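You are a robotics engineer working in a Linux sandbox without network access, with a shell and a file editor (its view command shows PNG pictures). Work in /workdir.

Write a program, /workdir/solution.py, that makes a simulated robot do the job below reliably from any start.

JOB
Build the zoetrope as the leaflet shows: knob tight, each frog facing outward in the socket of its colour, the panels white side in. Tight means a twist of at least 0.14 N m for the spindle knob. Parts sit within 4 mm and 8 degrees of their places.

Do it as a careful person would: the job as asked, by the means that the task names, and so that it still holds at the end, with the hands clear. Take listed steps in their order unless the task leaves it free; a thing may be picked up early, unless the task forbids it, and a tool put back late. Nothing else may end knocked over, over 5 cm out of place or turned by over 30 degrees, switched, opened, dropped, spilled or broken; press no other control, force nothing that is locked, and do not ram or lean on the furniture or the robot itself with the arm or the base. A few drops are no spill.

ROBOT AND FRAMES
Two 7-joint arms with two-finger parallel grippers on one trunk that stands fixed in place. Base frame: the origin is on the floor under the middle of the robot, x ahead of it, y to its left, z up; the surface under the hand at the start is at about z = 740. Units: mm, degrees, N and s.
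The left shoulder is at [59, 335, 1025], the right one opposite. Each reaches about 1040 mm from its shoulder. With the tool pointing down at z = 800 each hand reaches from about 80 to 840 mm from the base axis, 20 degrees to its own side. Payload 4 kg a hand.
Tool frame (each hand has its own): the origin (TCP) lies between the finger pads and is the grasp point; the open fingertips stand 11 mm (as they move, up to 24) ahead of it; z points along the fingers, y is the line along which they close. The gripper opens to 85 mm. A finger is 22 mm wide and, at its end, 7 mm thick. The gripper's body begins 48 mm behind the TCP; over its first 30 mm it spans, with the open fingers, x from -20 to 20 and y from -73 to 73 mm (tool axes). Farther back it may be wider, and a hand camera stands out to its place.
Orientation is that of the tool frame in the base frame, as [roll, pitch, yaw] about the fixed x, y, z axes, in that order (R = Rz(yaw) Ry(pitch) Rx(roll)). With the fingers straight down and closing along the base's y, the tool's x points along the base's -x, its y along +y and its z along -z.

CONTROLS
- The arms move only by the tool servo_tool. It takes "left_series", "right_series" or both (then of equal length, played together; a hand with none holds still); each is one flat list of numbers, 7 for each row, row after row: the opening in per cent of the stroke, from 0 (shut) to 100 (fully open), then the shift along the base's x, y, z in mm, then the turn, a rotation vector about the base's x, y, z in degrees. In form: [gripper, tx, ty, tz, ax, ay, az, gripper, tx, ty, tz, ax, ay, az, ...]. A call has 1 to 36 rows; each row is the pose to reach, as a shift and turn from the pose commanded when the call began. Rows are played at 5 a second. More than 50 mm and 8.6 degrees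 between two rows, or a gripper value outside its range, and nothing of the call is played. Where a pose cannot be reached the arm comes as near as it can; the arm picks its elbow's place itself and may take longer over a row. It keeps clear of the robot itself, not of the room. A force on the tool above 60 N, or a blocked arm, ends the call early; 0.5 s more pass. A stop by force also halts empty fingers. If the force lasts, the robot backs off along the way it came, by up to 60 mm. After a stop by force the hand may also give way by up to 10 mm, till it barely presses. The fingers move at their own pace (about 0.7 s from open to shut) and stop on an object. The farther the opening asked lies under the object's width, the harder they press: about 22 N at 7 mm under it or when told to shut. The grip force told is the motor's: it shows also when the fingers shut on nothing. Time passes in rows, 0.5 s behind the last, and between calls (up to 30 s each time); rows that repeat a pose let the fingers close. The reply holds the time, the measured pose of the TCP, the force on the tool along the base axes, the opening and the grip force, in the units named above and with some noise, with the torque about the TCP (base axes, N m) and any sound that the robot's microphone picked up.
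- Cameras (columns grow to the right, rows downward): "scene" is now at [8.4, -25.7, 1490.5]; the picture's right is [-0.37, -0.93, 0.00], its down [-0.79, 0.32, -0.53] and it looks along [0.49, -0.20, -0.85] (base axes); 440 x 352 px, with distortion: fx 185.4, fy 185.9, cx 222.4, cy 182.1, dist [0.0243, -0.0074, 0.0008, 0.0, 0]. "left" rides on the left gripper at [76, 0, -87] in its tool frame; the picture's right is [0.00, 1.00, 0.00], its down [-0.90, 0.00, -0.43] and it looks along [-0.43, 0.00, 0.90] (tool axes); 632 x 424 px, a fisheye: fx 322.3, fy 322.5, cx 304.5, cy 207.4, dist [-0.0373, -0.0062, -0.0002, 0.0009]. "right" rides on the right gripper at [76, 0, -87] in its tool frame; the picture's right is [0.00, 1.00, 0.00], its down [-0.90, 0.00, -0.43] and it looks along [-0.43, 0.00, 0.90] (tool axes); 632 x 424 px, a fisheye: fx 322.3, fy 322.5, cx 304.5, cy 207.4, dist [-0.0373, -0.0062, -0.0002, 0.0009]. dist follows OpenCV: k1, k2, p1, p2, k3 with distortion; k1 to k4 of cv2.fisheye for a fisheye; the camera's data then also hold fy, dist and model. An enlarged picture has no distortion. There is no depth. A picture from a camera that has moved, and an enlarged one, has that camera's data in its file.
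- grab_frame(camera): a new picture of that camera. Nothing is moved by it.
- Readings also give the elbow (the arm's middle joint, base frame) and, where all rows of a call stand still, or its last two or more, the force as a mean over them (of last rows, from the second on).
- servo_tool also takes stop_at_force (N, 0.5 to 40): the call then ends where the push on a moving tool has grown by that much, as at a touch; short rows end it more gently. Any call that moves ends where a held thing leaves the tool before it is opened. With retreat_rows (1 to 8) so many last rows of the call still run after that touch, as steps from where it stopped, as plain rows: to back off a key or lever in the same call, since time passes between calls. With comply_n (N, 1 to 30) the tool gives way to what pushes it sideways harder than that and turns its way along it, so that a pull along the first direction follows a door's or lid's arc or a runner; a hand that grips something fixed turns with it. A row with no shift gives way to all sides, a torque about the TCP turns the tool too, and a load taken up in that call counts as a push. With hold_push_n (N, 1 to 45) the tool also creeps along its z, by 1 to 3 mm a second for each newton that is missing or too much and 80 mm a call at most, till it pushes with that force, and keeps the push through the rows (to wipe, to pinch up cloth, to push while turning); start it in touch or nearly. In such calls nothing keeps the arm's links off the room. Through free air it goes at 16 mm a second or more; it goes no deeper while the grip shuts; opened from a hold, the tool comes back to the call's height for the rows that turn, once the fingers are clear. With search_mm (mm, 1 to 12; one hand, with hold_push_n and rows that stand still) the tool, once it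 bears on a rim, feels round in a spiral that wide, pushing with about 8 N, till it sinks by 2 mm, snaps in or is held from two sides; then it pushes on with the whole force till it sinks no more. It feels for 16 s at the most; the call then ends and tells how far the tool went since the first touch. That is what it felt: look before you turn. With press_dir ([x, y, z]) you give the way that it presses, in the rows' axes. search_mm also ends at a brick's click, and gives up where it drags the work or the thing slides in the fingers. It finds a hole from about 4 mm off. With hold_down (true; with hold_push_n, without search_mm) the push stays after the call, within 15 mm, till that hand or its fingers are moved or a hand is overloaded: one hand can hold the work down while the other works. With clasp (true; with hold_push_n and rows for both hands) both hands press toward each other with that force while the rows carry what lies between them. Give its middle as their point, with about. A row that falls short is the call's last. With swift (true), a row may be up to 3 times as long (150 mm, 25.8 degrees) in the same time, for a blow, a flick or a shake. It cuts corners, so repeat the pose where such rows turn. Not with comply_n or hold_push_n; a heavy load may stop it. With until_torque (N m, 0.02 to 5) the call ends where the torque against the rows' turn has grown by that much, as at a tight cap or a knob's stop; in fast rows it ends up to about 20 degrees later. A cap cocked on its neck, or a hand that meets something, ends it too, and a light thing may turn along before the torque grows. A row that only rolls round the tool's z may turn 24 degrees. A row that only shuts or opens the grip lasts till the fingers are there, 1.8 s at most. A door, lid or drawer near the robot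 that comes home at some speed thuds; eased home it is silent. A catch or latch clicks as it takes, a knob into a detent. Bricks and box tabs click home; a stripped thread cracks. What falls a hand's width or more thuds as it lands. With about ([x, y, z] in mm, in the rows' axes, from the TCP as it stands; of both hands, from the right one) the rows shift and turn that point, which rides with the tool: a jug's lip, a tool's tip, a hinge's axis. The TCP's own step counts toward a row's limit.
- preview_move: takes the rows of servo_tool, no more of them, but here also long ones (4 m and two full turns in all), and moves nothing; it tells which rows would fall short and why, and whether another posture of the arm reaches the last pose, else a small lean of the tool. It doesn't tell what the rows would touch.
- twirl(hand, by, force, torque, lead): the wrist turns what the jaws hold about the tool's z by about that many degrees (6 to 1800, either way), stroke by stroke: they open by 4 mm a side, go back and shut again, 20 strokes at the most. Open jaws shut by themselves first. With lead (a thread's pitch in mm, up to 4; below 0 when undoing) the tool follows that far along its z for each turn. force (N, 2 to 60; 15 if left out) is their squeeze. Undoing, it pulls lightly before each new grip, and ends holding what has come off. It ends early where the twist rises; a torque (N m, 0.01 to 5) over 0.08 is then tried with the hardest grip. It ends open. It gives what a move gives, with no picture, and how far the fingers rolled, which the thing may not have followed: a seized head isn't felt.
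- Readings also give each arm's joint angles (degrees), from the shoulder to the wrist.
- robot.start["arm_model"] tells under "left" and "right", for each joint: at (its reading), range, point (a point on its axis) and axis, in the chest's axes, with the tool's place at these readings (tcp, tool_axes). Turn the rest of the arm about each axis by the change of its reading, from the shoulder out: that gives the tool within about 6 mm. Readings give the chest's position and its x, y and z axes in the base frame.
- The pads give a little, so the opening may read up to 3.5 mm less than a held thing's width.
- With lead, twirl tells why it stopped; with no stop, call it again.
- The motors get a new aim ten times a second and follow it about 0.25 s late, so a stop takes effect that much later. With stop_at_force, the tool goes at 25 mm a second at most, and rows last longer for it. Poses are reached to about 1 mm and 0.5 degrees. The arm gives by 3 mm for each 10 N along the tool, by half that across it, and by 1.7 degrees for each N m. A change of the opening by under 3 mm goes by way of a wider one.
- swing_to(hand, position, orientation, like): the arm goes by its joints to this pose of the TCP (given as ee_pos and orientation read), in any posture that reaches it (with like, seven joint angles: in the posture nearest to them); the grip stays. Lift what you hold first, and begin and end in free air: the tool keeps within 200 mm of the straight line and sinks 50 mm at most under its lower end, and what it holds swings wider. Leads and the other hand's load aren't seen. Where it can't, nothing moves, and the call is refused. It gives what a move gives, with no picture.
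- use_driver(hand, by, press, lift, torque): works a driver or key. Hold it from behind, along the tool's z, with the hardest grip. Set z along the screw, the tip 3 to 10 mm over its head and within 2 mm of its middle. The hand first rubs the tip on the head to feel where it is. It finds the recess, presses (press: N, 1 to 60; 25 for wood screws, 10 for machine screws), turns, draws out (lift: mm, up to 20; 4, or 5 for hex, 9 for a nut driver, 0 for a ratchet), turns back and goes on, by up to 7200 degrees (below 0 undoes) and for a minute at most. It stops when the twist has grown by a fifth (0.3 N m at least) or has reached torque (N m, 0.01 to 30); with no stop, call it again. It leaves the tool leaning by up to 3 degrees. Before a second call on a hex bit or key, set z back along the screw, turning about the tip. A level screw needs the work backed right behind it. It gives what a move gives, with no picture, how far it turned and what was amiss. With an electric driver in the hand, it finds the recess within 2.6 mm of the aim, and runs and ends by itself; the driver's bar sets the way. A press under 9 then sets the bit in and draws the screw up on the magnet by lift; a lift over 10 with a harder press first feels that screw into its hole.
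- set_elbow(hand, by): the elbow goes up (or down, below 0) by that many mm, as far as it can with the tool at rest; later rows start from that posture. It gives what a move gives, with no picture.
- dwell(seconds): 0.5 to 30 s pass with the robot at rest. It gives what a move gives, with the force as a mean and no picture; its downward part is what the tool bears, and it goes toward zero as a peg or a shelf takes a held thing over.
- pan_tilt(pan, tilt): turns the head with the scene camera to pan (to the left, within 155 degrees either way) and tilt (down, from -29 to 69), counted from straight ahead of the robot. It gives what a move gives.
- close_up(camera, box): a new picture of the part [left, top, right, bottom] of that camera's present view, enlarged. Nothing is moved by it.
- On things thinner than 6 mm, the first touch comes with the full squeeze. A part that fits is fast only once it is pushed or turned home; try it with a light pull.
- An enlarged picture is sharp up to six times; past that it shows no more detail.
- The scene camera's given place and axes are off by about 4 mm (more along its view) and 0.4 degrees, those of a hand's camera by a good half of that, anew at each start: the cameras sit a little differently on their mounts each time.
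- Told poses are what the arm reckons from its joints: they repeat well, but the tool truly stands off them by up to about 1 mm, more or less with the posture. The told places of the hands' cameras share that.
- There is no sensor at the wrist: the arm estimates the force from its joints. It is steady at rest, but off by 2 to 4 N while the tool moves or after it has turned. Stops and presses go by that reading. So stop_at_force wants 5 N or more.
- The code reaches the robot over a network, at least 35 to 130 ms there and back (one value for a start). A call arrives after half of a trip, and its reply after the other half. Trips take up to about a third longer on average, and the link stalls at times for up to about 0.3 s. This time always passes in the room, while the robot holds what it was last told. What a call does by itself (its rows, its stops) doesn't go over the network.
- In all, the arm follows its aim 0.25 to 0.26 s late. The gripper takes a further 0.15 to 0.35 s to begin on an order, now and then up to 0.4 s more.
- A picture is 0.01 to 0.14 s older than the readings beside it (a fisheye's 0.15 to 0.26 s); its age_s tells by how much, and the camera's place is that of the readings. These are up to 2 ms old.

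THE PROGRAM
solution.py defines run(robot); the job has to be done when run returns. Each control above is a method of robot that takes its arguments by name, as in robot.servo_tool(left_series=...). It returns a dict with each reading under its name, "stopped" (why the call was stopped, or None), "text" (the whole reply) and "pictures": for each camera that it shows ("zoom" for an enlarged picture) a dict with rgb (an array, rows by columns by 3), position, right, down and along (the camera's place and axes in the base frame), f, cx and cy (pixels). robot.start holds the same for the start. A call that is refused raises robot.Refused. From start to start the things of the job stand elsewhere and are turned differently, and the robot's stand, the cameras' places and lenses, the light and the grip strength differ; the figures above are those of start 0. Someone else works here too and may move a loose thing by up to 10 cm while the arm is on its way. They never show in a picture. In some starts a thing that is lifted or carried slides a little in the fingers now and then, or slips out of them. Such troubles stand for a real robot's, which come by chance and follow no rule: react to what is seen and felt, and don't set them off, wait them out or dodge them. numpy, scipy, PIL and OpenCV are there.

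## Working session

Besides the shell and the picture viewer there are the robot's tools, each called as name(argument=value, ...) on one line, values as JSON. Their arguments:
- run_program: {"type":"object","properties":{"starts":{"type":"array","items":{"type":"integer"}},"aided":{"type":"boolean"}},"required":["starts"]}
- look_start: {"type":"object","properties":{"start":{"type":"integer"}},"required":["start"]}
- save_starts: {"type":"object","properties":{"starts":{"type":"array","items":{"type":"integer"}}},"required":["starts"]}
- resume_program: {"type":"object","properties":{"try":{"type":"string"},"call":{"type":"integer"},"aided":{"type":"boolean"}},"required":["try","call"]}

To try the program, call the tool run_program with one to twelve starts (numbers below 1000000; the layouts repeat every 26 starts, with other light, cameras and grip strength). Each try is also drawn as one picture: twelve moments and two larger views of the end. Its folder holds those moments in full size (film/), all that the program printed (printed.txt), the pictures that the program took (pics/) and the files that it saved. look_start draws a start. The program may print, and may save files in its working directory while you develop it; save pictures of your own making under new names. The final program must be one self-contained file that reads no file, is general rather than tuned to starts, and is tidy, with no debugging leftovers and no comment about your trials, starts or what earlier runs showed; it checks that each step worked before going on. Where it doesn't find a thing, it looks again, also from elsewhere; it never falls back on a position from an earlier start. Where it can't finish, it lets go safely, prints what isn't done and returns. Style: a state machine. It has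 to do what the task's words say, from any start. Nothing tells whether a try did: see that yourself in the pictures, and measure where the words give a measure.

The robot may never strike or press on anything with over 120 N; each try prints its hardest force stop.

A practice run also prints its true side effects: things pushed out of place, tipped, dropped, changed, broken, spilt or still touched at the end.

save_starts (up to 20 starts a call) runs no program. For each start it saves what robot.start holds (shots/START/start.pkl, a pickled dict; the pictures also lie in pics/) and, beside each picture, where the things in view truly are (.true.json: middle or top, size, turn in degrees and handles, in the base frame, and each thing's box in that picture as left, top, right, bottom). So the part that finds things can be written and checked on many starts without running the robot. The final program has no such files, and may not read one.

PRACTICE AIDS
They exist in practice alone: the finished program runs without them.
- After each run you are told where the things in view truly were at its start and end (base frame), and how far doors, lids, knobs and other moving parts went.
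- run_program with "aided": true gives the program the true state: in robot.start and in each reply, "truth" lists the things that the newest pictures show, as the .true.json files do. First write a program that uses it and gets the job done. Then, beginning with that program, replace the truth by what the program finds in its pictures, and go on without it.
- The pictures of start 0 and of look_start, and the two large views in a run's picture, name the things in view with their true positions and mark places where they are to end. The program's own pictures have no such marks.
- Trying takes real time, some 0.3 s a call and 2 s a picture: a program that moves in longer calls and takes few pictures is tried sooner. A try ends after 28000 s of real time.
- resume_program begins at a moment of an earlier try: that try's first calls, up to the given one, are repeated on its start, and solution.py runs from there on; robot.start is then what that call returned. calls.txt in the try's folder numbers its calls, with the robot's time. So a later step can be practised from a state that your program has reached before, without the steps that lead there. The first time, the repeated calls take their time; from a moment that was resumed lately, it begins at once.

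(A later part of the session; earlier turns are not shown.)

```bash
cd /workdir && cat src/60_machine.py
```

```text
# --------------------------------------------------------------------------
# The state machine
# --------------------------------------------------------------------------

TIGHT = 0.14        # N m that the knob must take.
PATIENCE = 7        # Setbacks after which a part is given up.

IN_HAND = (0.2, 1.5, 1.0, 1.0, 0.2, 1.0)
AT_REST = (0.1, 0.1, 3.0, 2.0, 2.0, 0.3)
SEATED = (0.2, 0.2, 0.2, 0.5, 0.5, 0.1)


class State(Enum):
    PREPARE = auto()
    SURVEY = auto()
    CHOOSE = auto()
    SEARCH = auto()
    LOCATE = auto()
    PLAN = auto()
    SPIN = auto()
    PICK = auto()
    SET_ASIDE = auto()
    HAND_OVER = auto()
    CARRY = auto()
    INSERT = auto()
    TIGHTEN = auto()
    RELEASE = auto()
    INSPECT = auto()
    RECOVER = auto()
    FINISH = auto()
    DONE = auto()


class Builder:
    """Each state is the method of its name; it returns the next state, or raises a Setback."""

    def __init__(self, robot):
        self.rig, self.scene = Rig(robot), Scene()
        self.planner = Planner(self.rig, self.scene)
        self.arms = list(self.rig.arms.values())
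        self.arm = self.rig.arms["right"]
        self.part = None            # The part that is worked on,
        self.aside = False          # whether it is only to be moved out of the way,
        self.plans = []             # the ways to do so, the chosen one first,
        self.held = None            # and its pose in the tool frame while self.arm holds it.
        self.surveyed, self.inspected = False, True
        self.setbacks = 0

    def run(self):
        state = State.PREPARE
        while state is not State.DONE:
            state = self.step(state)
        missing = [part.name for part in self.scene.parts if not part.fitted]
        print(f"Not done: {', '.join(missing)}." if missing else "The zoetrope is built.")

    def step(self, state):
        try:
            return getattr(self, state.name.lower())()
        except (Setback, self.rig.robot.Refused, np.linalg.LinAlgError) as trouble:
            print(f"{state.name.lower()}: {trouble}")
            return {State.RECOVER: State.CHOOSE, State.FINISH: State.DONE}.get(state, State.RECOVER)

    # Moves and looks that several states share.

    def go(self, arm, courses):
        """Takes an arm to the start of the first course of poses that it can follow; returns that course's number."""
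        load = (self.part, self.held) if self.held and arm is self.arm else ()
        for number, course in enumerate(courses):
            rows = self.planner.route(arm, course[0], *load)
            if rows and arm.can_follow(rows, course[1:]):
                arm.follow(rows)
                return number
        raise NoWay(f"the {arm.side} arm finds no way")

    def park(self, arm):
        if not arm.parked:
            arm.follow(self.planner.route(arm, arm.park, *((self.part, self.held) if self.held and arm is self.arm else ()))
                       or arm.way_home())
        if arm.twisted:
            arm.swing(arm.park)

    def use(self, arm):
        """Makes room for an arm."""
        self.park(self.rig.other(arm))
        if arm.twisted:
            self.park(arm)

    def overview(self):
        """The table from the head camera, drawn as if seen from above at a pixel per mm."""
        for arm in self.arms:
            self.park(arm)
        tiles = [self.rig.head.zoom((x, y, TABLE + 20), 185) for x in (320, 640) for y in (-640, -320, 0, 320)]
        x, y, z = tiles[0].pose.p
        return redrawn(tiles, -EY, -UP, z - TABLE, (620 - y, 950 - x), (1470, 820))

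    def look_twice(self, arm, thing, point, distance, radii, baseline=None):
        """Two pictures of a point from a hand camera, showing so much around it."""
        self.use(arm)
        pairs = self.planner.viewpoints(arm, thing, point, distance, baseline)
        second = pairs[self.go(arm, pairs)][1]
        views = [arm.camera.zoom(point, radii[0])]
        arm.move(second)
        return views + [arm.camera.zoom(point, radii[1])]

    def nearest_arm(self, point):
        return min(self.arms, key=lambda arm: abs(norm((point - arm.shoulder)[:2]) - 430) + 80 * arm.parked)

    def look_at_platter(self, arm):
        view = arm.camera.zoom(self.scene.platter.place, 150)
        load = self.part.clouds if self.held and arm is self.arm else []
        self.scene.measure_platter([view], [(arm.pose @ self.held)(cloud) for cloud in load])

    def look_at_part(self, arm, expected, prior):
        """Measures the part near an expected pose; tells whether it is there."""
        part = self.part
        view = arm.camera.zoom(expected(part.middle), part.size)
        pose, merit = self.scene.remeasure([view], part, expected, arm.pose.R, prior)
        part.pose = pose if merit > 0.75 * part.sure else expected
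        return part.pose is pose

    def look_at_load(self):
        """Measures how the part sits in the hand."""
        arm, part = self.arm, self.part
        if not self.holding():
            raise Setback(f"the {part.name} is no longer in the hand")
        self.look_at_part(arm, arm.pose @ self.held, IN_HAND)
        self.held = arm.pose.inv() @ part.pose

    def holding(self):
        return self.held is not None and self.arm.width > 0.5 * self.plans[0].grasp.width

    def take(self, arm, grasp):
        """From the standoff: looks at the part once more, closes in and grips. Returns its pose in the tool frame."""
        part, place = self.part, self.part.place
        if not self.look_at_part(arm, part.pose, AT_REST) or norm(part.place - place) > 6:
            raise Setback(f"the {part.name} is not where it was")
        tool = part.pose @ grasp.tool
        arm.move(backed(tool, 0.7 * STANDOFF), 8)
        if arm.feel(tool, 8, 4.0):
            if arm.pose.gap(tool)[0] > 3.5:
                raise Setback(f"the fingers met something on the way to the {part.name}")
            arm.move(backed(arm.pose, 1.5))
        arm.grip(0)
        if abs(arm.width - grasp.width) > 1.5 + 0.12 * grasp.width + 2 * (grasp.width == 8):
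            raise Setback(f"the fingers shut to {arm.width:.0f} mm, which is not the {part.name}")
        held = grasp.tool.inv()
        return held.shifted((arm.pose.inv()(part.place) - held(part.middle)) * (1, 0, 1))

    def let_go(self, arm, distance=STANDOFF):
        if arm.opening < arm.width - 1:
            arm.grip(arm.width + PLAY)
        arm.move(backed(arm.pose, distance), 10)

    def over_seat(self, height):
        """The tool pose that holds the part so high above the point where it enters its seat."""
        seat = self.planner.seat_for(self.arm, self.part, self.plans[0].station, self.held.inv())
        return seat.shifted(UP * (self.part.travel + height)) @ self.held.inv()

    # The states.

    def prepare(self):
        """Parks the arms, and finds how each hand camera sits from how it sees its own fingers."""
        for arm in self.arms:
            if arm.width < STROKE - 1:
                arm.grip(STROKE)
            fits = [mount_error(arm.camera.frame(), arm.pose, arm.width)]
            if not arm.parked:
                arm.follow(arm.way_home())
            self.park(arm)
            fits.append(mount_error(arm.camera.frame(), arm.pose, arm.width))
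            good = [np.r_[fit.pose.p, turn_vector(fit.pose.R)] for fit in fits if fit.merit > 0.8]
            if not good:
                arm.move(Pose(arm.pose.R, (420, 250 * arm.sign, 1090)))
                raise Setback(f"the {arm.side} camera does not show the fingers clearly")
            arm.camera.error = Pose().nudged(np.mean(good, 0))
        self.rig.call("pan_tilt", pan=-12, tilt=57)
        self.rig.head.frame()
        return State.SURVEY

    def survey(self):
        """Finds everything with the head camera, then measures the foot and the rack from close by."""
        scene, head = self.scene, self.rig.head
        top = self.overview()
        scene.spot_fixtures(top, head.zoom((700, -130, 900), 350))
        rough = scene.foot.pose
        self.measure_foot(self.rig.arms["right"])
        shift = (scene.foot.pose.p - rough.p) * (1, 1, 0)
        head.error = head.error.shifted(shift @ head.lens.told.R)
        for seen in (top, scene.leaflet, scene.rack):
            seen.pose = seen.pose.shifted(shift)
        scene.platter.pose, _ = scene.spot(top, scene.platter)
        if not scene.platter.pose:
            raise Setback("the platter was not found")
        scene.spot_board(top)
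        scene.refresh(top)
        views = self.look_twice(self.rig.arms["left"], scene.rack, scene.rack.pose((30, 0, 110)), 230, (260, 260))
        scene.rack.pose, _ = fit_pose(views, scene.rack.edges, scene.rack.pose, (8, 5, 3, 1.5), LEVEL)
        scene.fill_rack()
        for view in views:
            scene.refresh(view)
        self.surveyed = True
        return State.CHOOSE

    def measure_foot(self, arm):
        foot = self.scene.foot
        views = self.look_twice(arm, foot, foot.pose(UP * Foot.COLLAR), 250, (170, 100))
        x, y, _ = foot.pose.p
        rough, _ = find_fixture(views[0], foot, (x - 120, x + 120), (y - 120, y + 120), [0])
        pose, merit = fit_pose(views, foot.edges, rough, (3, 1.5, 0.8), (0, 0, 0.3, 30, 30, 30))
        if merit < 0.35:
            raise Setback("the foot was not found")
        foot.pose = pose

    def choose(self):
        """Picks the next part, in the leaflet's order."""
        scene, planner = self.scene, self.planner
        if not self.surveyed or self.setbacks > 8 * PATIENCE:
            return State.PREPARE if self.setbacks < 3 else State.FINISH
        if self.held:
            return State.RECOVER
        waiting = []
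        for stage in scene.stages:
            waiting = [part for part in stage if not part.fitted and part.setbacks < PATIENCE]
            if waiting or (len(stage) == 1 and not stage[0].fitted):
                break
        self.part = None
        if not self.inspected and waiting in ([], scene.panels):
            return State.INSPECT
        if not waiting:
            return State.FINISH
        blocking = [part for part in scene.small_loose_parts() if not scene.platter.fitted and part.pose
                    and part.setbacks < PATIENCE and planner.in_the_way(part)]
        self.aside = bool(blocking)
        seen = [part for part in blocking or waiting if part.pose]
        if not seen:
            self.part = waiting[0]
            return State.SEARCH
        best = {part: (self.ways(part) or [Plan(60, self.nearest_arm(part.place), None)])[0] for part in seen}
        self.part = min(seen, key=lambda part: best[part].cost + 10 * (part.setbacks // 2) + part.middle[2] / 5)
        self.arm = best[self.part].arm
        return State.LOCATE

    def ways(self, part):
        if not self.aside:
            return self.planner.plans(part)
        return (self.planner.picks(part, part.grasps(), self.arms)
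                or self.planner.picks(part, part.spare_grasps(), self.arms))

    def search(self):
        """Looks for a lost part with the head camera, then with the hands from all over the table."""
        scene, part = self.scene, self.part
        top = self.overview()
        scene.refresh(top, part)
        fit = scene.spot(top, part)
        stops = [scene.foot.pose(UP * 110)] + list(scene.rack.pose(block((-80, 190), (30, -250, -600), [110])))
        for point in stops:
            if fit.merit < part.sure:
                with contextlib.suppress(Setback):
                    views = self.look_twice(self.nearest_arm(point), None, point, 200, (220, 220))
                    fit = best_fit([fit] + [scene.spot(view, part) for view in views])
        if fit.merit < part.sure / 3:
            part.setbacks += 2
            raise Setback(f"the {part.name} is nowhere to be seen")
        part.pose, part.merit = fit
        return State.CHOOSE

    def locate(self):
        """Measures the part from two sides with the hand that is to take it."""
        scene, part = self.scene, self.part
        if part is scene.platter and (part.setbacks or self.arm.side == "left"):
            self.measure_foot(self.arm)
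        on_edge = isinstance(part, Panel) and abs(part.pose.R[2, 0]) < 0.5
        views = self.look_twice(self.arm, part, part.place, 200 + part.size / 2, (part.size + 100, part.size + 15),
                                part.pose.R[:, 0] if on_edge else None)
        scene.refresh(views[0], part)
        fit = scene.measure(views, part)
        if fit.merit < part.sure or norm(fit.pose(part.middle) - part.place) > 25:
            pose, part.merit = best_fit([fit, scene.spot(views[0], part)])
            part.pose = pose if part.merit > part.sure / 2 else None
            raise Setback(f"the {part.name} is not where it was")
        part.pose, part.merit = fit
        return State.PLAN

    def plan(self):
        """Decides how to take the part, unless it turns out to be home."""
        scene, part = self.scene, self.part
        if scene.knob.fitted:
            for station in scene.stations(part):
                if scene.is_home(part, station):
                    part.station, part.fitted = station, True
                    return State.CHOOSE
        self.plans = self.ways(part)
        if not self.plans:
            raise Setback(f"there is no way to take the {part.name}")
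        return State.SPIN if self.plans[0].spin else State.PICK

    def spin(self):
        """Turns the platter by its hub, so that the seat comes into reach."""
        platter, angle = self.scene.platter, self.plans[0].spin
        free = [self.rig.other(self.arm)] if self.held else [self.arm, self.rig.other(self.arm)]
        arm = next((arm for arm in free if self.planner.hub_turns(arm, angle)), free[0])
        tools, half = self.planner.hub_turns(arm, angle), Pose(turn(-UP * angle / 2))
        self.use(arm)
        arm.opening = Platter.HUB_GRASP.opening
        tool = tools[self.go(arm, [[backed(tool, 80), tool, tool @ half, tool @ half @ half] for tool in tools])]
        on_hub = platter.pose.inv() @ tool
        self.look_at_platter(arm)
        tool = platter.pose @ on_hub
        arm.move(backed(tool, 60), 10)
        if arm.feel(tool, 8, 4.0):
            raise Setback("the fingers met something on the way to the hub")
        arm.grip(Platter.HUB_GRASP.width - 4)
        arm.follow(arm.leg(tool, tool @ half) + arm.leg(tool @ half, tool @ half @ half))
        self.let_go(arm, 80)
        self.scene.place_platter(platter.pose @ Pose(turn(UP * angle)))
        self.look_at_platter(arm)
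        self.part.setbacks += 0.5
        return State.CARRY if self.held else State.PLAN

    def pick(self):
        """Takes the part from where it stands or lies."""
        part, plans = self.part, [plan for plan in self.plans if not plan.spin]
        self.arm = arm = plans[0].arm
        own = list({id(plan.grasp): plan for plan in reversed(plans) if plan.arm is arm}.values())
        own = cheapest(own, 8)
        self.use(arm)
        tools = [part.pose @ plan.grasp.tool for plan in own]
        try:
            self.plans = [own[self.go(arm, [[backed(tool, STANDOFF), tool] for tool in tools])]]
        except NoWay:
            self.plans = [plan for plan in self.plans if plan.spin or plan.arm is not arm]
            if not self.plans:
                raise
            return State.SPIN if self.plans[0].spin else State.PICK
        arm.grip(self.plans[0].grasp.opening)
        self.held = self.take(arm, self.plans[0].grasp)
        if part is self.scene.knob and self.scene.platter.fitted and self.scene.on_spindle(part):
            return State.TIGHTEN
        if arm.feel(arm.pose.shifted(UP * 20), 20, 4.0):
            self.held = None
            raise Setback(f"the {part.name} does not come free")
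        return State.SET_ASIDE if self.aside else State.CARRY if self.plans[0].direct else State.HAND_OVER

    def set_aside(self):
        """Puts the part down, turned as it was, where it is not in the way."""
        arm, part = self.arm, self.part
        part.pose = arm.pose @ self.held
        spots = self.planner.free_spots(arm, part, self.held)
        tools = [spot @ self.held.inv() for spot in spots]
        spot = spots[self.go(arm, [[tool.shifted(UP * 25), tool] for tool in tools])]
        if spot.tilt < 1:
            self.look_at_load()
        tool = spot @ self.held.inv()
        arm.move(tool.shifted(UP * 8), 8)
        arm.feel(tool.shifted(-UP * 6), 6)
        part.pose, self.held = arm.pose @ self.held, None
        part.setbacks += 0.5
        self.let_go(arm)
        return State.CHOOSE

    def hand_over(self):
        """Holds the part out to the other hand, which takes it the way that it can be built in."""
        giver, part = self.arm, self.part
        taker = self.rig.other(giver)
        self.use(giver)
        meetings = self.planner.meetings(giver, part, self.held)
        _, grasp = meetings[self.go(giver, [[pose @ self.held.inv()] for pose, _ in meetings])]
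        part.pose = giver.pose @ self.held
        back = backed(part.pose @ grasp.tool, 2 * STANDOFF)
        taker.opening, views = grasp.opening, []
        for side in (-35, 35):
            self.go(taker, [[back.nudged([0, side, 0, 0, 0, 0])]])
            views.append(taker.camera.zoom(part.place, part.size + 15))
        if not self.holding():
            raise Setback(f"the {part.name} is no longer in the hand")
        fit = refit(views, part, part.pose, part.pose.R, FREE[:5] + (30 * (part is self.scene.knob),))
        if isinstance(part, Frog):
            fit = best_fit([fit, find_frog(views, part, part.place)])
        if fit.merit < 0.75 * part.sure:
            raise Setback(f"the {part.name} was not seen in the hand")
        part.pose, self.held = fit.pose, giver.pose.inv() @ fit.pose
        grasps = [grasp for _, grasp in self.planner.takeovers(giver, part, self.held)
                  if taker.room(part.pose @ grasp.tool) > 0]
        tools = [part.pose @ grasp.tool for grasp in grasps]
        grasp = grasps[self.go(taker, [[backed(tool, STANDOFF), tool] for tool in tools])]
        taker.grip(grasp.opening)
        self.held = self.take(taker, grasp)
        self.arm, self.plans = taker, [Plan(0, taker, grasp)]
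        self.let_go(giver, 2 * STANDOFF)
        return State.CARRY

    def carry(self):
        """Brings the part over its seat, and measures both on the way down."""
        arm, part, scene = self.arm, self.part, self.scene
        self.use(arm)
        grasp = self.plans[0].grasp._replace(tool=self.held.inv())
        plans = self.planner.with_spin(part, [Plan(0, arm, grasp)])
        if not plans:
            raise Setback(f"the {arm.side} arm cannot bring the {part.name} to its seat")
        self.plans = plans
        if plans[0].spin:
            return State.SPIN
        seat = scene.seat(part, plans[0].station)
        beside = -20 * seat.R[:, 0] * isinstance(part, Panel)
        self.go(arm, [[self.over_seat(CRUISE - seat.p[2] - part.travel).shifted(beside), self.over_seat(-part.travel)]])
        for height in (14, 4):
            if scene.platter.fitted:
                self.look_at_platter(arm)
            self.look_at_load()
            arm.move(self.over_seat(height).shifted(beside * (height > 10)), 10)
        return State.INSERT

    def insert(self):
        """Lowers the part until it bears; if that is on a rim, feels round for the opening."""
        arm, part = self.arm, self.part
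        home = self.over_seat(-part.travel)
        slack = 3.0 + part.travel * (part is self.scene.knob)
        touched = arm.feel(home.shifted(-UP * 10), 7)
        if touched and arm.pose.p[2] - home.p[2] > slack and self.holding():
            arm.play([arm.pose] * 4, hold_push_n=8, search_mm=5, press_dir=[0, 0, -1])
        if not touched or not self.holding() or arm.pose.p[2] - home.p[2] > slack:
            raise Setback(f"the {part.name} ended {arm.pose.p[2] - home.p[2]:.0f} mm above its seat")
        part.pose = arm.pose @ self.held
        return State.TIGHTEN if part is self.scene.knob else State.RELEASE

    def tighten(self):
        """Screws the knob down until it stops, and measures the twist that it takes."""
        arm, knob, grasp = self.arm, self.part, self.plans[0].grasp
        self.held = None
        for count in range(8):
            reply = self.rig.call("twirl", hand=arm.side, by=720, lead=Knob.LEAD, torque=1.4 * TIGHT)
            arm.opening, seat = arm.width, self.scene.seat(knob, None)
            arm.move(Pose(fingers_down(arm.pose.yaw), seat(UP * grasp.tool.p[2])))
            rest = knob.pose.p[2] - seat.p[2] - Knob.LEAD * reply["fingers rolled"] / 360
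            if not self.look_at_part(arm, seat.shifted(UP * max(0.0, rest)), SEATED):
                raise Setback("the knob is no longer on the spindle")
            if (reply["stopped"] or count > 2) and self.scene.is_home(knob, None) and self.twist(arm) > 1.2 * TIGHT:
                return State.RELEASE
        raise Setback("the knob does not get tight")

    def twist(self, arm):
        """Turns the knob against its stop with the hardest grip; returns the highest torque that it took."""
        opening, loaded = arm.opening, []
        idle = arm.steady_torque(6)
        arm.grip(0)
        while len(loaded) < 16 and max(loaded, default=idle) - idle < 2 * TIGHT:
            arm.play([arm.pose @ Pose(turn(UP * 3.0))] * 2)
            loaded.append(arm.steady_torque(2))
        arm.grip(opening)
        return max(loaded) - (idle + arm.steady_torque(6)) / 2

    def release(self):
        """Lets go, draws back and looks whether the part stayed home."""
        arm, part, scene = self.arm, self.part, self.scene
        station, self.held = self.plans[0].station, None
        seat = scene.seat(part, station)
        self.let_go(arm, STANDOFF + 30 * (part is scene.platter))
        self.look_at_platter(arm)
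        if part is scene.platter:
            part.fitted = part.pose.gap(seat)[0] < 6
        else:
            there = self.look_at_part(arm, scene.seat(part, station), SEATED)
            part.station, part.fitted = station, there and scene.is_home(part, station)
        self.inspected = False
        return State.CHOOSE if part.fitted else State.LOCATE

    def inspect(self):
        """Looks over all that is built in; a part that is not seen in its seat is taken up again."""
        scene, self.inspected = self.scene, True
        self.arm = self.nearest_arm(scene.platter.place)
        views = self.look_twice(self.arm, scene.platter, scene.platter.pose(UP * 70), 240, (125, 125))
        scene.measure_platter(views, [])
        for part in scene.frogs + scene.panels:
            if part.fitted:
                seat = white_side_first(views, part.pose) if isinstance(part, Panel) else part.pose
                part.pose, merit = scene.remeasure(views, part, seat, np.eye(3), SEATED)
                part.fitted = merit > 0.75 * part.sure and scene.is_home(part, part.station)
        return State.CHOOSE

    def recover(self):
        """Gets the hands clear after a setback. A part that is still held is tried again, then put down."""
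        arm, part = self.arm, self.part
        self.setbacks += 1
        if part:
            part.setbacks += 1
        if self.held and not self.holding():
            part.pose, part.merit, self.held = None, 0.0, None
        for free in self.arms:
            if not free.parked and not (self.held and free is arm):
                self.let_go(free)
        if not self.held:
            return State.CHOOSE
        if part.setbacks > PATIENCE + 2:
            return State.FINISH
        arm.move(raised(arm.pose, laden(arm.width, part, self.held), CRUISE), 10)
        if self.aside or part.setbacks >= PATIENCE or int(part.setbacks) % 4 == 3:
            return State.SET_ASIDE
        return State.CARRY if self.plans[0].direct else State.HAND_OVER

    def finish(self):
        """Lowers and lets go of whatever is still held, and takes both hands away."""
        if self.holding():
            while not self.arm.feel(self.arm.pose.shifted(-UP * 60), 7, 4.0) and self.arm.pose.p[2] > TABLE + 30:
                pass
            self.held = None
            self.let_go(self.arm)
        for arm in self.arms:
            self.park(arm)
        return State.DONE


def run(robot):
    Builder(robot).run()
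```

```bash
cd /workdir && cat tools/exp.sh tools/final.sh tools/ed.py tools/tr.sh tools/st.sh; cat tools/replay.py; ls; ls tools
```

```text
#!/bin/bash
# builds solution.py from src + tracing + the experiment on stdin
cd /workdir; (for f in src/*.py; do cat $f; echo; echo; done; cat tools/debug.py; cat) > solution.py; python3 -m py_compile solution.py
#!/bin/bash
cd /workdir; python3 - <<'P'
import glob
open('solution.py','w').write('\n\n\n'.join(open(f).read().strip('\n') for f in sorted(glob.glob('src/*.py')))+'\n')
P
python3 -m py_compile solution.py; wc -l solution.py
import sys
def sub(f,a,b):
    p='/workdir/src/'+f if not f.startswith('/') else f
    import glob
    p=glob.glob(p+'*')[0]
    s=open(p).read()
    if s.count(a)!=1: print('!! count',s.count(a),f,a[:70]);return
    open(p,'w').write(s.replace(a,b))
def between(f,a,b,new):
    import glob
    p=glob.glob('/workdir/src/'+f+'*')[0];s=open(p).read()
    assert s.count(a)==1,(s.count(a),a)
    i=s.index(a);j=s.index(b,i+1) if b else len(s)
    open(p,'w').write(s[:i]+new+s[j:])
#!/bin/bash
# tr.sh RUN START FROM TO : trace between two states
f=$(printf "/workdir/runs/%03d_start%d/trace.txt" $((10#$1)) $2)
awk -v a=$3 -v b=${4:-$3} '/^== /{k=$2} k>=a && k<=b' $f | cut -c1-${W:-230}
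#!/bin/bash
# st.sh RUN START [FROM TO]: states, setbacks and fits only
W=${W:-125} /workdir/tools/tr.sh $1 $2 ${3:-0} ${4:-9999} | grep -v '^  #' | grep -v 'CHOOSE\|RECOVER\| PLAN ' | sed -E 's/ w[0-9]+ / /; s/ frog//; s/ +/ /g'
"""replay.py RUN START SNAP : reruns one state offline on the recorded replies"""
from lib import *
import lib
exec(compile(open('/workdir/tools/debug.py').read(),'debug','exec'),lib.__dict__)
from lib import *
from lib import _restore,_snap,_pp,_Builder
class End(Exception): pass
class Rep:
    class Refused(Exception): pass
    def __init__(s,run,start):
        s.dir='/workdir/runs/%03d_start%d'%(run,start);D=pickle.load(open(s.dir+'/rec.pkl','rb'));s.rec,s.snaps,s.events=D['rec'],D['snaps'],D['events'];s.n=0;s.start=s.full(0);s.t=0;s.t0=0;s.views=[]
    def full(s,n):
        r=dict(s.rec[n][2]);r['pictures']={c:{**p,'rgb':np.array(Image.open('%s/pics/%03d_%s.png'%(s.dir,s.picno(n),c)).convert('RGB'))} for c,p in r['pictures'].items() if n==0 or s.rec[n][0] in('close_up','grab_frame')};return r
    def picno(s,n):
        if n==0: return 0
        if not hasattr(s,'map'):
            s.map={}
            for c in('zoom','left','right','scene'):
                fs=sorted(int(os.path.basename(f).split('_')[0]) for f in glob.glob(s.dir+'/pics/*_%s.png'%c));fs=[f for f in fs if f]
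                s.map.update(zip([i for i,x in enumerate(s.rec) if i and isinstance(x[2],dict) and c in x[2]['pictures']],fs))
        return s.map[n]
    def __getattr__(s,name):
        if name.startswith('_') or name=='map': raise AttributeError
        def g(**k):
            if name=='preview_move' and (s.n+1>=len(s.rec) or s.rec[s.n+1][0]!=name): return dict(text='ok')
            while s.n+1<len(s.rec) and s.rec[s.n+1][0]!=name and s.rec[s.n+1][0]=='preview_move': s.n+=1
            if s.n+1>=len(s.rec) or s.rec[s.n+1][0]!=name: raise End(name)
            s.n+=1
            if isinstance(s.rec[s.n][2],str): raise s.Refused(s.rec[s.n][2])
            return s.full(s.n)
        return g
    def at(s,k):
        s.n=0;b=Builder(s);name,n,sn=s.snaps[k];_restore(b,sn);s.n=n
        for x in s.rec[1:n+1]:
            if x[0] not in('close_up','grab_frame','preview_move') and isinstance(x[2],dict): b.rig.reading.update(x[2])
        h=[i for i in range(1,n+1) if s.rec[i][0]=='grab_frame' and s.rec[i][1]['camera']=='scene']
        if h: b.rig.head.lens=View(s.full(h[-1])['pictures']['scene'])
        s.views=[]
        for c in [b.rig.head]+[a.camera for a in b.arms]:
            def z(p,r,c=c): v=Camera.zoom(c,p,r);s.views.append(v);return v
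            c.zoom=z
        return b,State[name]
    def step(s,k):
        b,st=s.at(k)
        try: r=b.step(st)
        except End as e: r='end at '+str(e)
        return b,r
def overlay(v,things,r=.8):
    im=v.rgb.copy()
    if v.blind is not None: im[cv2.morphologyEx(v.blind,cv2.MORPH_GRADIENT,np.ones((2,2),np.uint8))>0]=(255,0,255)
    for t in things:
        if t.pose:
            e=t.pose(t.edges(t.pose,v)[:,0]);draw(v,e[v.shows(v.project(e))],im,r=r)
    return im
from builtins import print
if __name__=='__main__':
    R=Rep(int(sys.argv[1]),int(sys.argv[2]));ims=[];lb=[]
    for k in sys.argv[3:]:
        b,r=R.step(int(k));print(k,R.snaps[int(k)][0],'->',r,_pp(b.part.pose) if b.part else '')
        for v in R.views[-6:]: ims.append(overlay(v,[b.part,b.scene.platter] if b.part else b.scene.things));lb.append(k+' '+R.snaps[int(k)][0])
    if ims: sheet('a',ims,3,.8,lb)
__pycache__
backup
pics
runs
shots
solution.py
src
start0
tools
base.py
c1.py
c2.py
c3.py
cal8.pkl
cal8f.pkl
debug.py
ed.py
exp.sh
f1.py
final.sh
fit1.py
fit2.py
fit3.py
fit4.py
fit5.py
fit6.py
fit7.py
g1.py
g2.py
k1.py
k2.py
k3.py
kin.py
lib.py
mont.py
p1.py
replay.py
s1.py
s2.py
s3.py
slides.py
st.sh
t1.py
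t2.py
tr.sh
truth.py
v1.py
x.py
```

```bash
cd /workdir && cat tools/debug.py tools/lib.py tools/slides.py; sed -n 335,348p src/10_geometry.py; nproc; free -g; df -h /workdir | tail -1; du -sh runs; ls runs | tail -20
```

```text
# ---- development-only tracing, left out of the final build
import time as _time, pickle as _pickle, os as _os, traceback as _tb, builtins as _bi
np.set_printoptions(precision=1,suppress=True,linewidth=200)
_LOG=None
def _log(*a):
    if _LOG: _bi.print(*a,file=_LOG,flush=True)
    else: _bi.print(*a)
def print(*a): _log('!!',*a)
def _pp(p): return 'None' if p is None else '[%.1f %.1f %.1f] y%.1f t%.1f'%(*p.p,p.yaw,p.tilt)
class _Trace:
    def __init__(s,robot):
        s._r=robot;s.start=dict(robot.start);s.Refused=robot.Refused;s.n=0;s.t0=_time.time();s.rec=[];s.t=0
        if 'arm_model' not in s.start: s.start['arm_model']=_ARM
        s.start.setdefault('pictures',{});s.start.pop('truth',None)
        s.rec.append(('start',{},s.strip(s.start)))
    def strip(s,r): return {**r,'pictures':{c:{k:v for k,v in p.items() if k!='rgb'} for c,p in r.get('pictures',{}).items()}}
    def __getattr__(s,name):
        f=getattr(s._r,name)
        def g(**k):
            s.n+=1
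            try: r=f(**k)
            except s.Refused as e:
                s.rec.append((name,k,str(e)));_log(f"  #{s.n} {name} REFUSED {e}");raise
            x=s.strip(r)
            if name not in('close_up','grab_frame'): x.pop('truth',None)
            s.rec.append((name,k,x));r.pop('truth',None);s.t=r.get('time',s.t)
            if name in('close_up','grab_frame'): _log(f"  #{s.n} pic {k.get('camera')}");return r
            if name=='dwell': return r
            if name=='preview_move':
                if 'short' in r['text']: _log(f"  #{s.n} preview {r['text'][:200]}")
                return r
            h=k.get('hand') or ('left' if 'left_series' in k else 'right')
            ex={a:(b[:90] if isinstance(b,str) else b) for a,b in r.items() if not a.startswith(('left_','right_','chest','head','stopped in')) and 'joints allow' not in a and a not in('text','truth','pictures','time') and b is not None}
            op={a:b for a,b in k.items() if not a.endswith('series') and a not in('hand','position','like','orientation','press_dir')}
            _log(f"  #{s.n} t{r['time']} {name[:5]} {h[0]} {r[h+'_ee_pos']} {r[h+'_orientation']} F{r[h+'_contact_force']} T{r[h+'_torque'][2]} w{r[h+'_grip_width']} q{[int(v) for v in r[h+'_joint angles']]} {op or ''} {ex or ''}".replace(', ',','))
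            return r
        return g
def _spy(name):
    f=globals()[name]
    def g(*a,**k):
        r=f(*a,**k)
        if name=='refit':
            part,pose,axes=a[1:4];_log('    refit %s m%.2f d%s r%s'%(part.name,r.merit,(r.pose(part.handle)-pose(part.handle))@axes,turn_vector(r.pose.R@pose.R.T)@axes),'tip',(r.pose.p-pose.p)@axes)
        else: _log('    %s m%.2f %s'%(name,r.merit,_pp(r.pose)))
        return r
    globals()[name]=g
for _n in('refit','mount_error','find_fixture'): _spy(_n)
def _P(p): return None if p is None else (p.R.tolist(),p.p.tolist())
def _U(p): return None if p is None else Pose(*p)
def _snap(b):
    plain=lambda o:{k:(v.item() if isinstance(v,np.generic) else v) for k,v in vars(o).items() if isinstance(v,(int,float,bool,np.generic,type(None))) and k not in('pose','part','held')}
    return dict(things={t.name:(_P(t.pose),plain(t)) for t in b.scene.things},me=plain(b),part=b.part and b.part.name,arm=b.arm.side,held=_P(b.held),
      plans=[(float(p.cost),p.arm.side,(_P(p.grasp.tool),)+tuple(float(v) for v in p.grasp[1:]),p.station,float(p.spin),p.direct) for p in b.plans[:12]],
      cams={c.name:_P(c.error) for c in [b.rig.head]+[a.camera for a in b.arms]},open={a.side:float(a.opening) for a in b.arms})
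def _restore(b,s):
    for t in b.scene.things:
        p,d=s['things'][t.name];t.pose=_U(p);vars(t).update(d)
        if t.name==s['part']: b.part=t
    vars(b).update(s['me']);b.arm=b.rig.arms[s['arm']];b.held=_U(s['held'])
    b.plans=[Plan(c,b.rig.arms[a],Grasp(_U(g[0]),*g[1:]),st,sp,d) for c,a,g,st,sp,d in s['plans']]
    for c in [b.rig.head]+[a.camera for a in b.arms]: c.error=_U(s['cams'][c.name])
    for a in b.arms: a.opening=s['open'][a.side]
class _Builder(Builder):
    snaps=[];events=[];stop=None
    def step(b,state):
        tr=b.rig.robot;b.snaps.append((state.name,tr.n,_snap(b)))
        _log(f"== {len(b.snaps)-1} {state.name} {b.part.name if b.part else ''} {b.arm.side} t{tr.t} w{_time.time()-tr.t0:.0f}",_pp(b.part.pose)+' m%.2f'%b.part.merit if b.part else '',
             'c%.1f st%s spin%s'%(b.plans[0].cost,b.plans[0].station,b.plans[0].spin) if b.plans and state.name in('PICK','SPIN','INSERT') else '')
        if b.stop and b.stop(state): return State.DONE
        try: n=super().step(state)
        except Exception: _log(_tb.format_exc());b.events.append('CRASH '+state.name);return State.DONE
        if n is State.RECOVER: b.events.append(state.name[:4].lower()+':'+(b.part.name.replace(' frog','').replace('anel ','') if b.part else ''))
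        if tr.t>_TMAX: b.events.append('TIMEOUT');return State.DONE
        return n
    def look_at_platter(b,arm):
        o=b.scene.platter.pose;super().look_at_platter(arm);n=b.scene.platter.pose;_log('    platter',_pp(n),'d',n.p-o.p,'%.1f'%wrap(n.yaw-o.yaw))
    def twist(b,arm):
        r=super().twist(arm);_log('    twist %.2f grip %s'%(r,max(x[2].get(arm.side+'_finger_force',0) for x in b.rig.robot.rec[-30:] if isinstance(x[2],dict))));return r
_TMAX=2400;_RESUME=None;_STOP=None
def run(robot):
    global _LOG
    _LOG=open('trace.txt','w');tr=_Trace(robot);b=_Builder(tr)
    if _STOP: b.stop=lambda st:_STOP(b,st)
    try:
        if _RESUME:
            _restore(b,_RESUME[2]);st=State[_RESUME[0]]
            while st is not State.DONE: st=b.step(st)
        else: b.run()
    finally: _pickle.dump(dict(rec=tr.rec,snaps=b.snaps,events=b.events),open('rec.pkl','wb'))
    _bi.print(sum(p.fitted for p in b.scene.parts),'fitted',' '.join(b.events)[:300])
_ARM={'left': {'at': [-7.93, 28.61, -38.62, 84.0, 18.15, 73.77, 147.64], 'range': [[-175.0, 175.0], [-126.0, 126.0], [-175.0, 175.0], [2.0, 145.0], [-175.0, 175.0], [-117.0, 117.0], [-175.0, 175.0]], 'point': [[60.0, 330.0, -128.4], [59.3, 335.3, 0.0], [158.2, 355.5, 184.7], [255.2, 364.0, 371.3], [421.4, 251.5, 314.8], [507.2, 196.9, 285.1], [507.0, 196.9, 117.6]], 'axis': [[0.0, 0.0, -1.0], [-0.138, 0.9904, 0.0], [0.4743, 0.0661, 0.8779], [0.4349, 0.8494, -0.2989], [0.8108, -0.5138, -0.2804], [0.5353, 0.8447, 0.0001], [-0.0007, 0.0006, -1.0]], 'slides': [False, False, False, False, False, False, False], 'tcp': [506.9, 197.0, -24.4], 'tool_axes': [[-1.0, 0.0, 0.0007], [0.0, 1.0, 0.0006], [-0.0007, 0.0006, -1.0]]}, 'right': {'at': [-25.84, 32.58, -65.46, 83.33, 29.63, 82.77, 140.15], 'range': [[-175.0, 175.0], [-126.0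, 126.0], [-175.0, 175.0], [2.0, 145.0], [-175.0, 175.0], [-117.0, 117.0], [-175.0, 175.0]], 'point': [[60.0, -330.0, -128.4], [57.7, -334.8, 0.0], [156.9, -390.0, 177.3], [255.6, -434.8, 357.7], [411.3, -298.1, 334.9], [492.1, -230.7, 321.7], [492.2, -230.5, 154.2]], 'axis': [[0.0, 0.0, 1.0], [0.4358, 0.9, 0.0], [-0.4847, 0.2347, -0.8426], [-0.5088, 0.7079, 0.4899], [-0.7629, -0.6344, 0.1243], [-0.6395, 0.7688, -0.0009], [-0.0018, -0.0004, 1.0]], 'slides': [False, False, False, False, False, False, False], 'tcp': [492.5, -230.5, 12.2], 'tool_axes': [[-1.0, 0.0017, -0.0018], [0.0017, 1.0, 0.0004], [0.0018, 0.0004, -1.0]]}}
import glob,json,sys,os,pickle,time
for _f in sorted(glob.glob('/workdir/src/*.py')): exec(compile(open(_f).read(),_f,'exec'))
from PIL import Image
np.set_printoptions(precision=2,suppress=True,linewidth=170)
def loadpic(f):
    d=json.load(open(f[:-4]+'.json'));d['rgb']=np.array(Image.open(f).convert('RGB'));return d
def rundir(n): return glob.glob('/workdir/runs/%03d_*'%n)[0]
def zooms(n): return sorted(glob.glob(rundir(n)+'/pics/*zoom.png'),key=lambda f:int(os.path.basename(f).split('_')[0]))
def draw(view,pts,im=None,col=(0,255,0),r=1):
    im=view.rgb.copy() if im is None else im
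    for u in view.project(np.asarray(pts).reshape(-1,3)):
        if np.abs(u).max()<5000: cv2.circle(im,tuple(int(v) for v in np.round(u*16)),int(16*r),col,-1,cv2.LINE_AA,4)
    return im
def sheet(out,ims,cols=3,scale=1.0,labels=None):
    ims=[cv2.resize(i if i.ndim==3 else np.dstack([i]*3),None,fx=scale,fy=scale,interpolation=cv2.INTER_AREA if scale<1 else cv2.INTER_CUBIC) for i in ims]
    h=max(i.shape[0] for i in ims);w=max(i.shape[1] for i in ims);cols=min(cols,len(ims))
    W=np.zeros((h*((len(ims)+cols-1)//cols),w*cols,3),np.uint8)
    for k,i in enumerate(ims):
        W[h*(k//cols):h*(k//cols)+i.shape[0],w*(k%cols):w*(k%cols)+i.shape[1]]=i
        cv2.putText(W,str(labels[k] if labels else k),(w*(k%cols)+3,h*(k//cols)+13),0,0.45,(255,255,0),1,cv2.LINE_AA)
    Image.fromarray(W).save('/workdir/pics/'+out+'.png')
def dataset(n=14):
    for d in sorted(glob.glob('/workdir/runs/%03d_*'%n)):
        Z=sorted(glob.glob(d+'/pics/*zoom.png'));D=pickle.load(open(d+'/data.pkl','rb'));D['dir']=d;D['start']=int(d.split('start')[1]);D['Z']=Z
        D['view']=lambda i,D=D:View(loadpic(D['Z'][i]),Pose(*D['cal'][D['log'][i][1]][:2]) if D['log'][i][1]!='scene' else Pose())
        yield D
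HT={43:0,53:1,65:2,75:3,79:4,72:5,60:6,48:7}
"""slides.py RUN: truth of the held part in the tool frame, per hold"""
from replay import *
import re
def holds(R):
    rd=dict(R.rec[0][2]);sn={};cur=None;out=[]
    for k,(name,n,s) in enumerate(R.snaps): sn[n+1]=(k,name,s)
    last={};st=None
    for i,x in enumerate(R.rec):
        if i in sn: st=sn[i]
        if i==0 or not isinstance(x[2],dict): continue
        r=x[2]
        if x[0] not in('close_up','grab_frame','preview_move'):
            rd.update(r)
            if r.get('stopped') and 'left the tool' in r['stopped']: out.append(('DROP',st[0],st[1],st[2]['part'],rd['time'],rd[st[2]['arm']+'_ee_pos'],r.get('sound')))
        if x[0]=='close_up' and r.get('truth') and st[1] in('PICK','CARRY','SET_ASIDE','HAND_OVER') and st[2]['part']!='knob':
            a=x[1]['camera']
            if a=='scene': continue
            T=Pose(Rotation.from_euler('xyz',rd[a+'_orientation'],degrees=True).as_matrix(),rd[a+'_ee_pos'])
            kind=st[2]['part'].split()[0 if 'frog' not in st[2]['part'] else 1]
            c=[t for t in r['truth'] if kind in t['name']]
            if not c or not st[2]['held']: continue
            t=min(c,key=lambda t:norm(T.inv()(t['centre'])-(0,0,54*(kind=='panel'))))
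            H=T@Pose(*st[2]['held']);exp=H(UP*t['size'][2]/2)
            out.append(('H',st[0],st[1],st[2]['part'],rd['time'],(t['centre']-exp)@T.R,t['tilt'],round(H.tilt),t['size']))
    return out
if __name__=='__main__':
  for d in sorted(glob.glob('/workdir/runs/%03d_*'%int(sys.argv[1]))):
    s=int(d.split('start')[1]);seen=set();n=0
    for o in holds(Rep(int(sys.argv[1]),s)):
        if o[0]=='DROP': print(s,*o);continue
        if o[1] in seen: continue
        if norm(o[5])>3 or abs(o[6]-o[7])>2: print(s,*o);seen.add(o[1])
    """Fits the values x of model(x, view), a set of edges, to the views.

    reaches are the search widths in mm, from coarse to fine. Returns the
    values and the share of the model's edges that lie on edges in the views.
    """
    x = np.array(start, float)
    share = 0.0
    for reach in reaches:
        matches, shown = [], 0
        for view in views:
            edges = model(x, view)
            scale = view.scale(edges[:, 0].mean(0))
            matches.append((view, scale) + find_edges(view, edges, max(2.0, reach * scale)))
            shown += view.shows(view.project(edges[:, 0]), 3 + reach * scale).sum()
2
               total        used        free      shared  buff/cache   available
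Mem:               3           0           3           0           0           3
Swap:              0           0           0
/dev/vda        252G  2.5G   79G   4% /
1000M	runs
014_start36
014_start38
014_start40
014_start41
014_start42
014_start44
014_start46
014_start49
014_start50
015_start16
016_start34
016_start8
017_start8
018_start8
019_start0
019_start1
019_start16
019_start20
019_start3
019_start5
```

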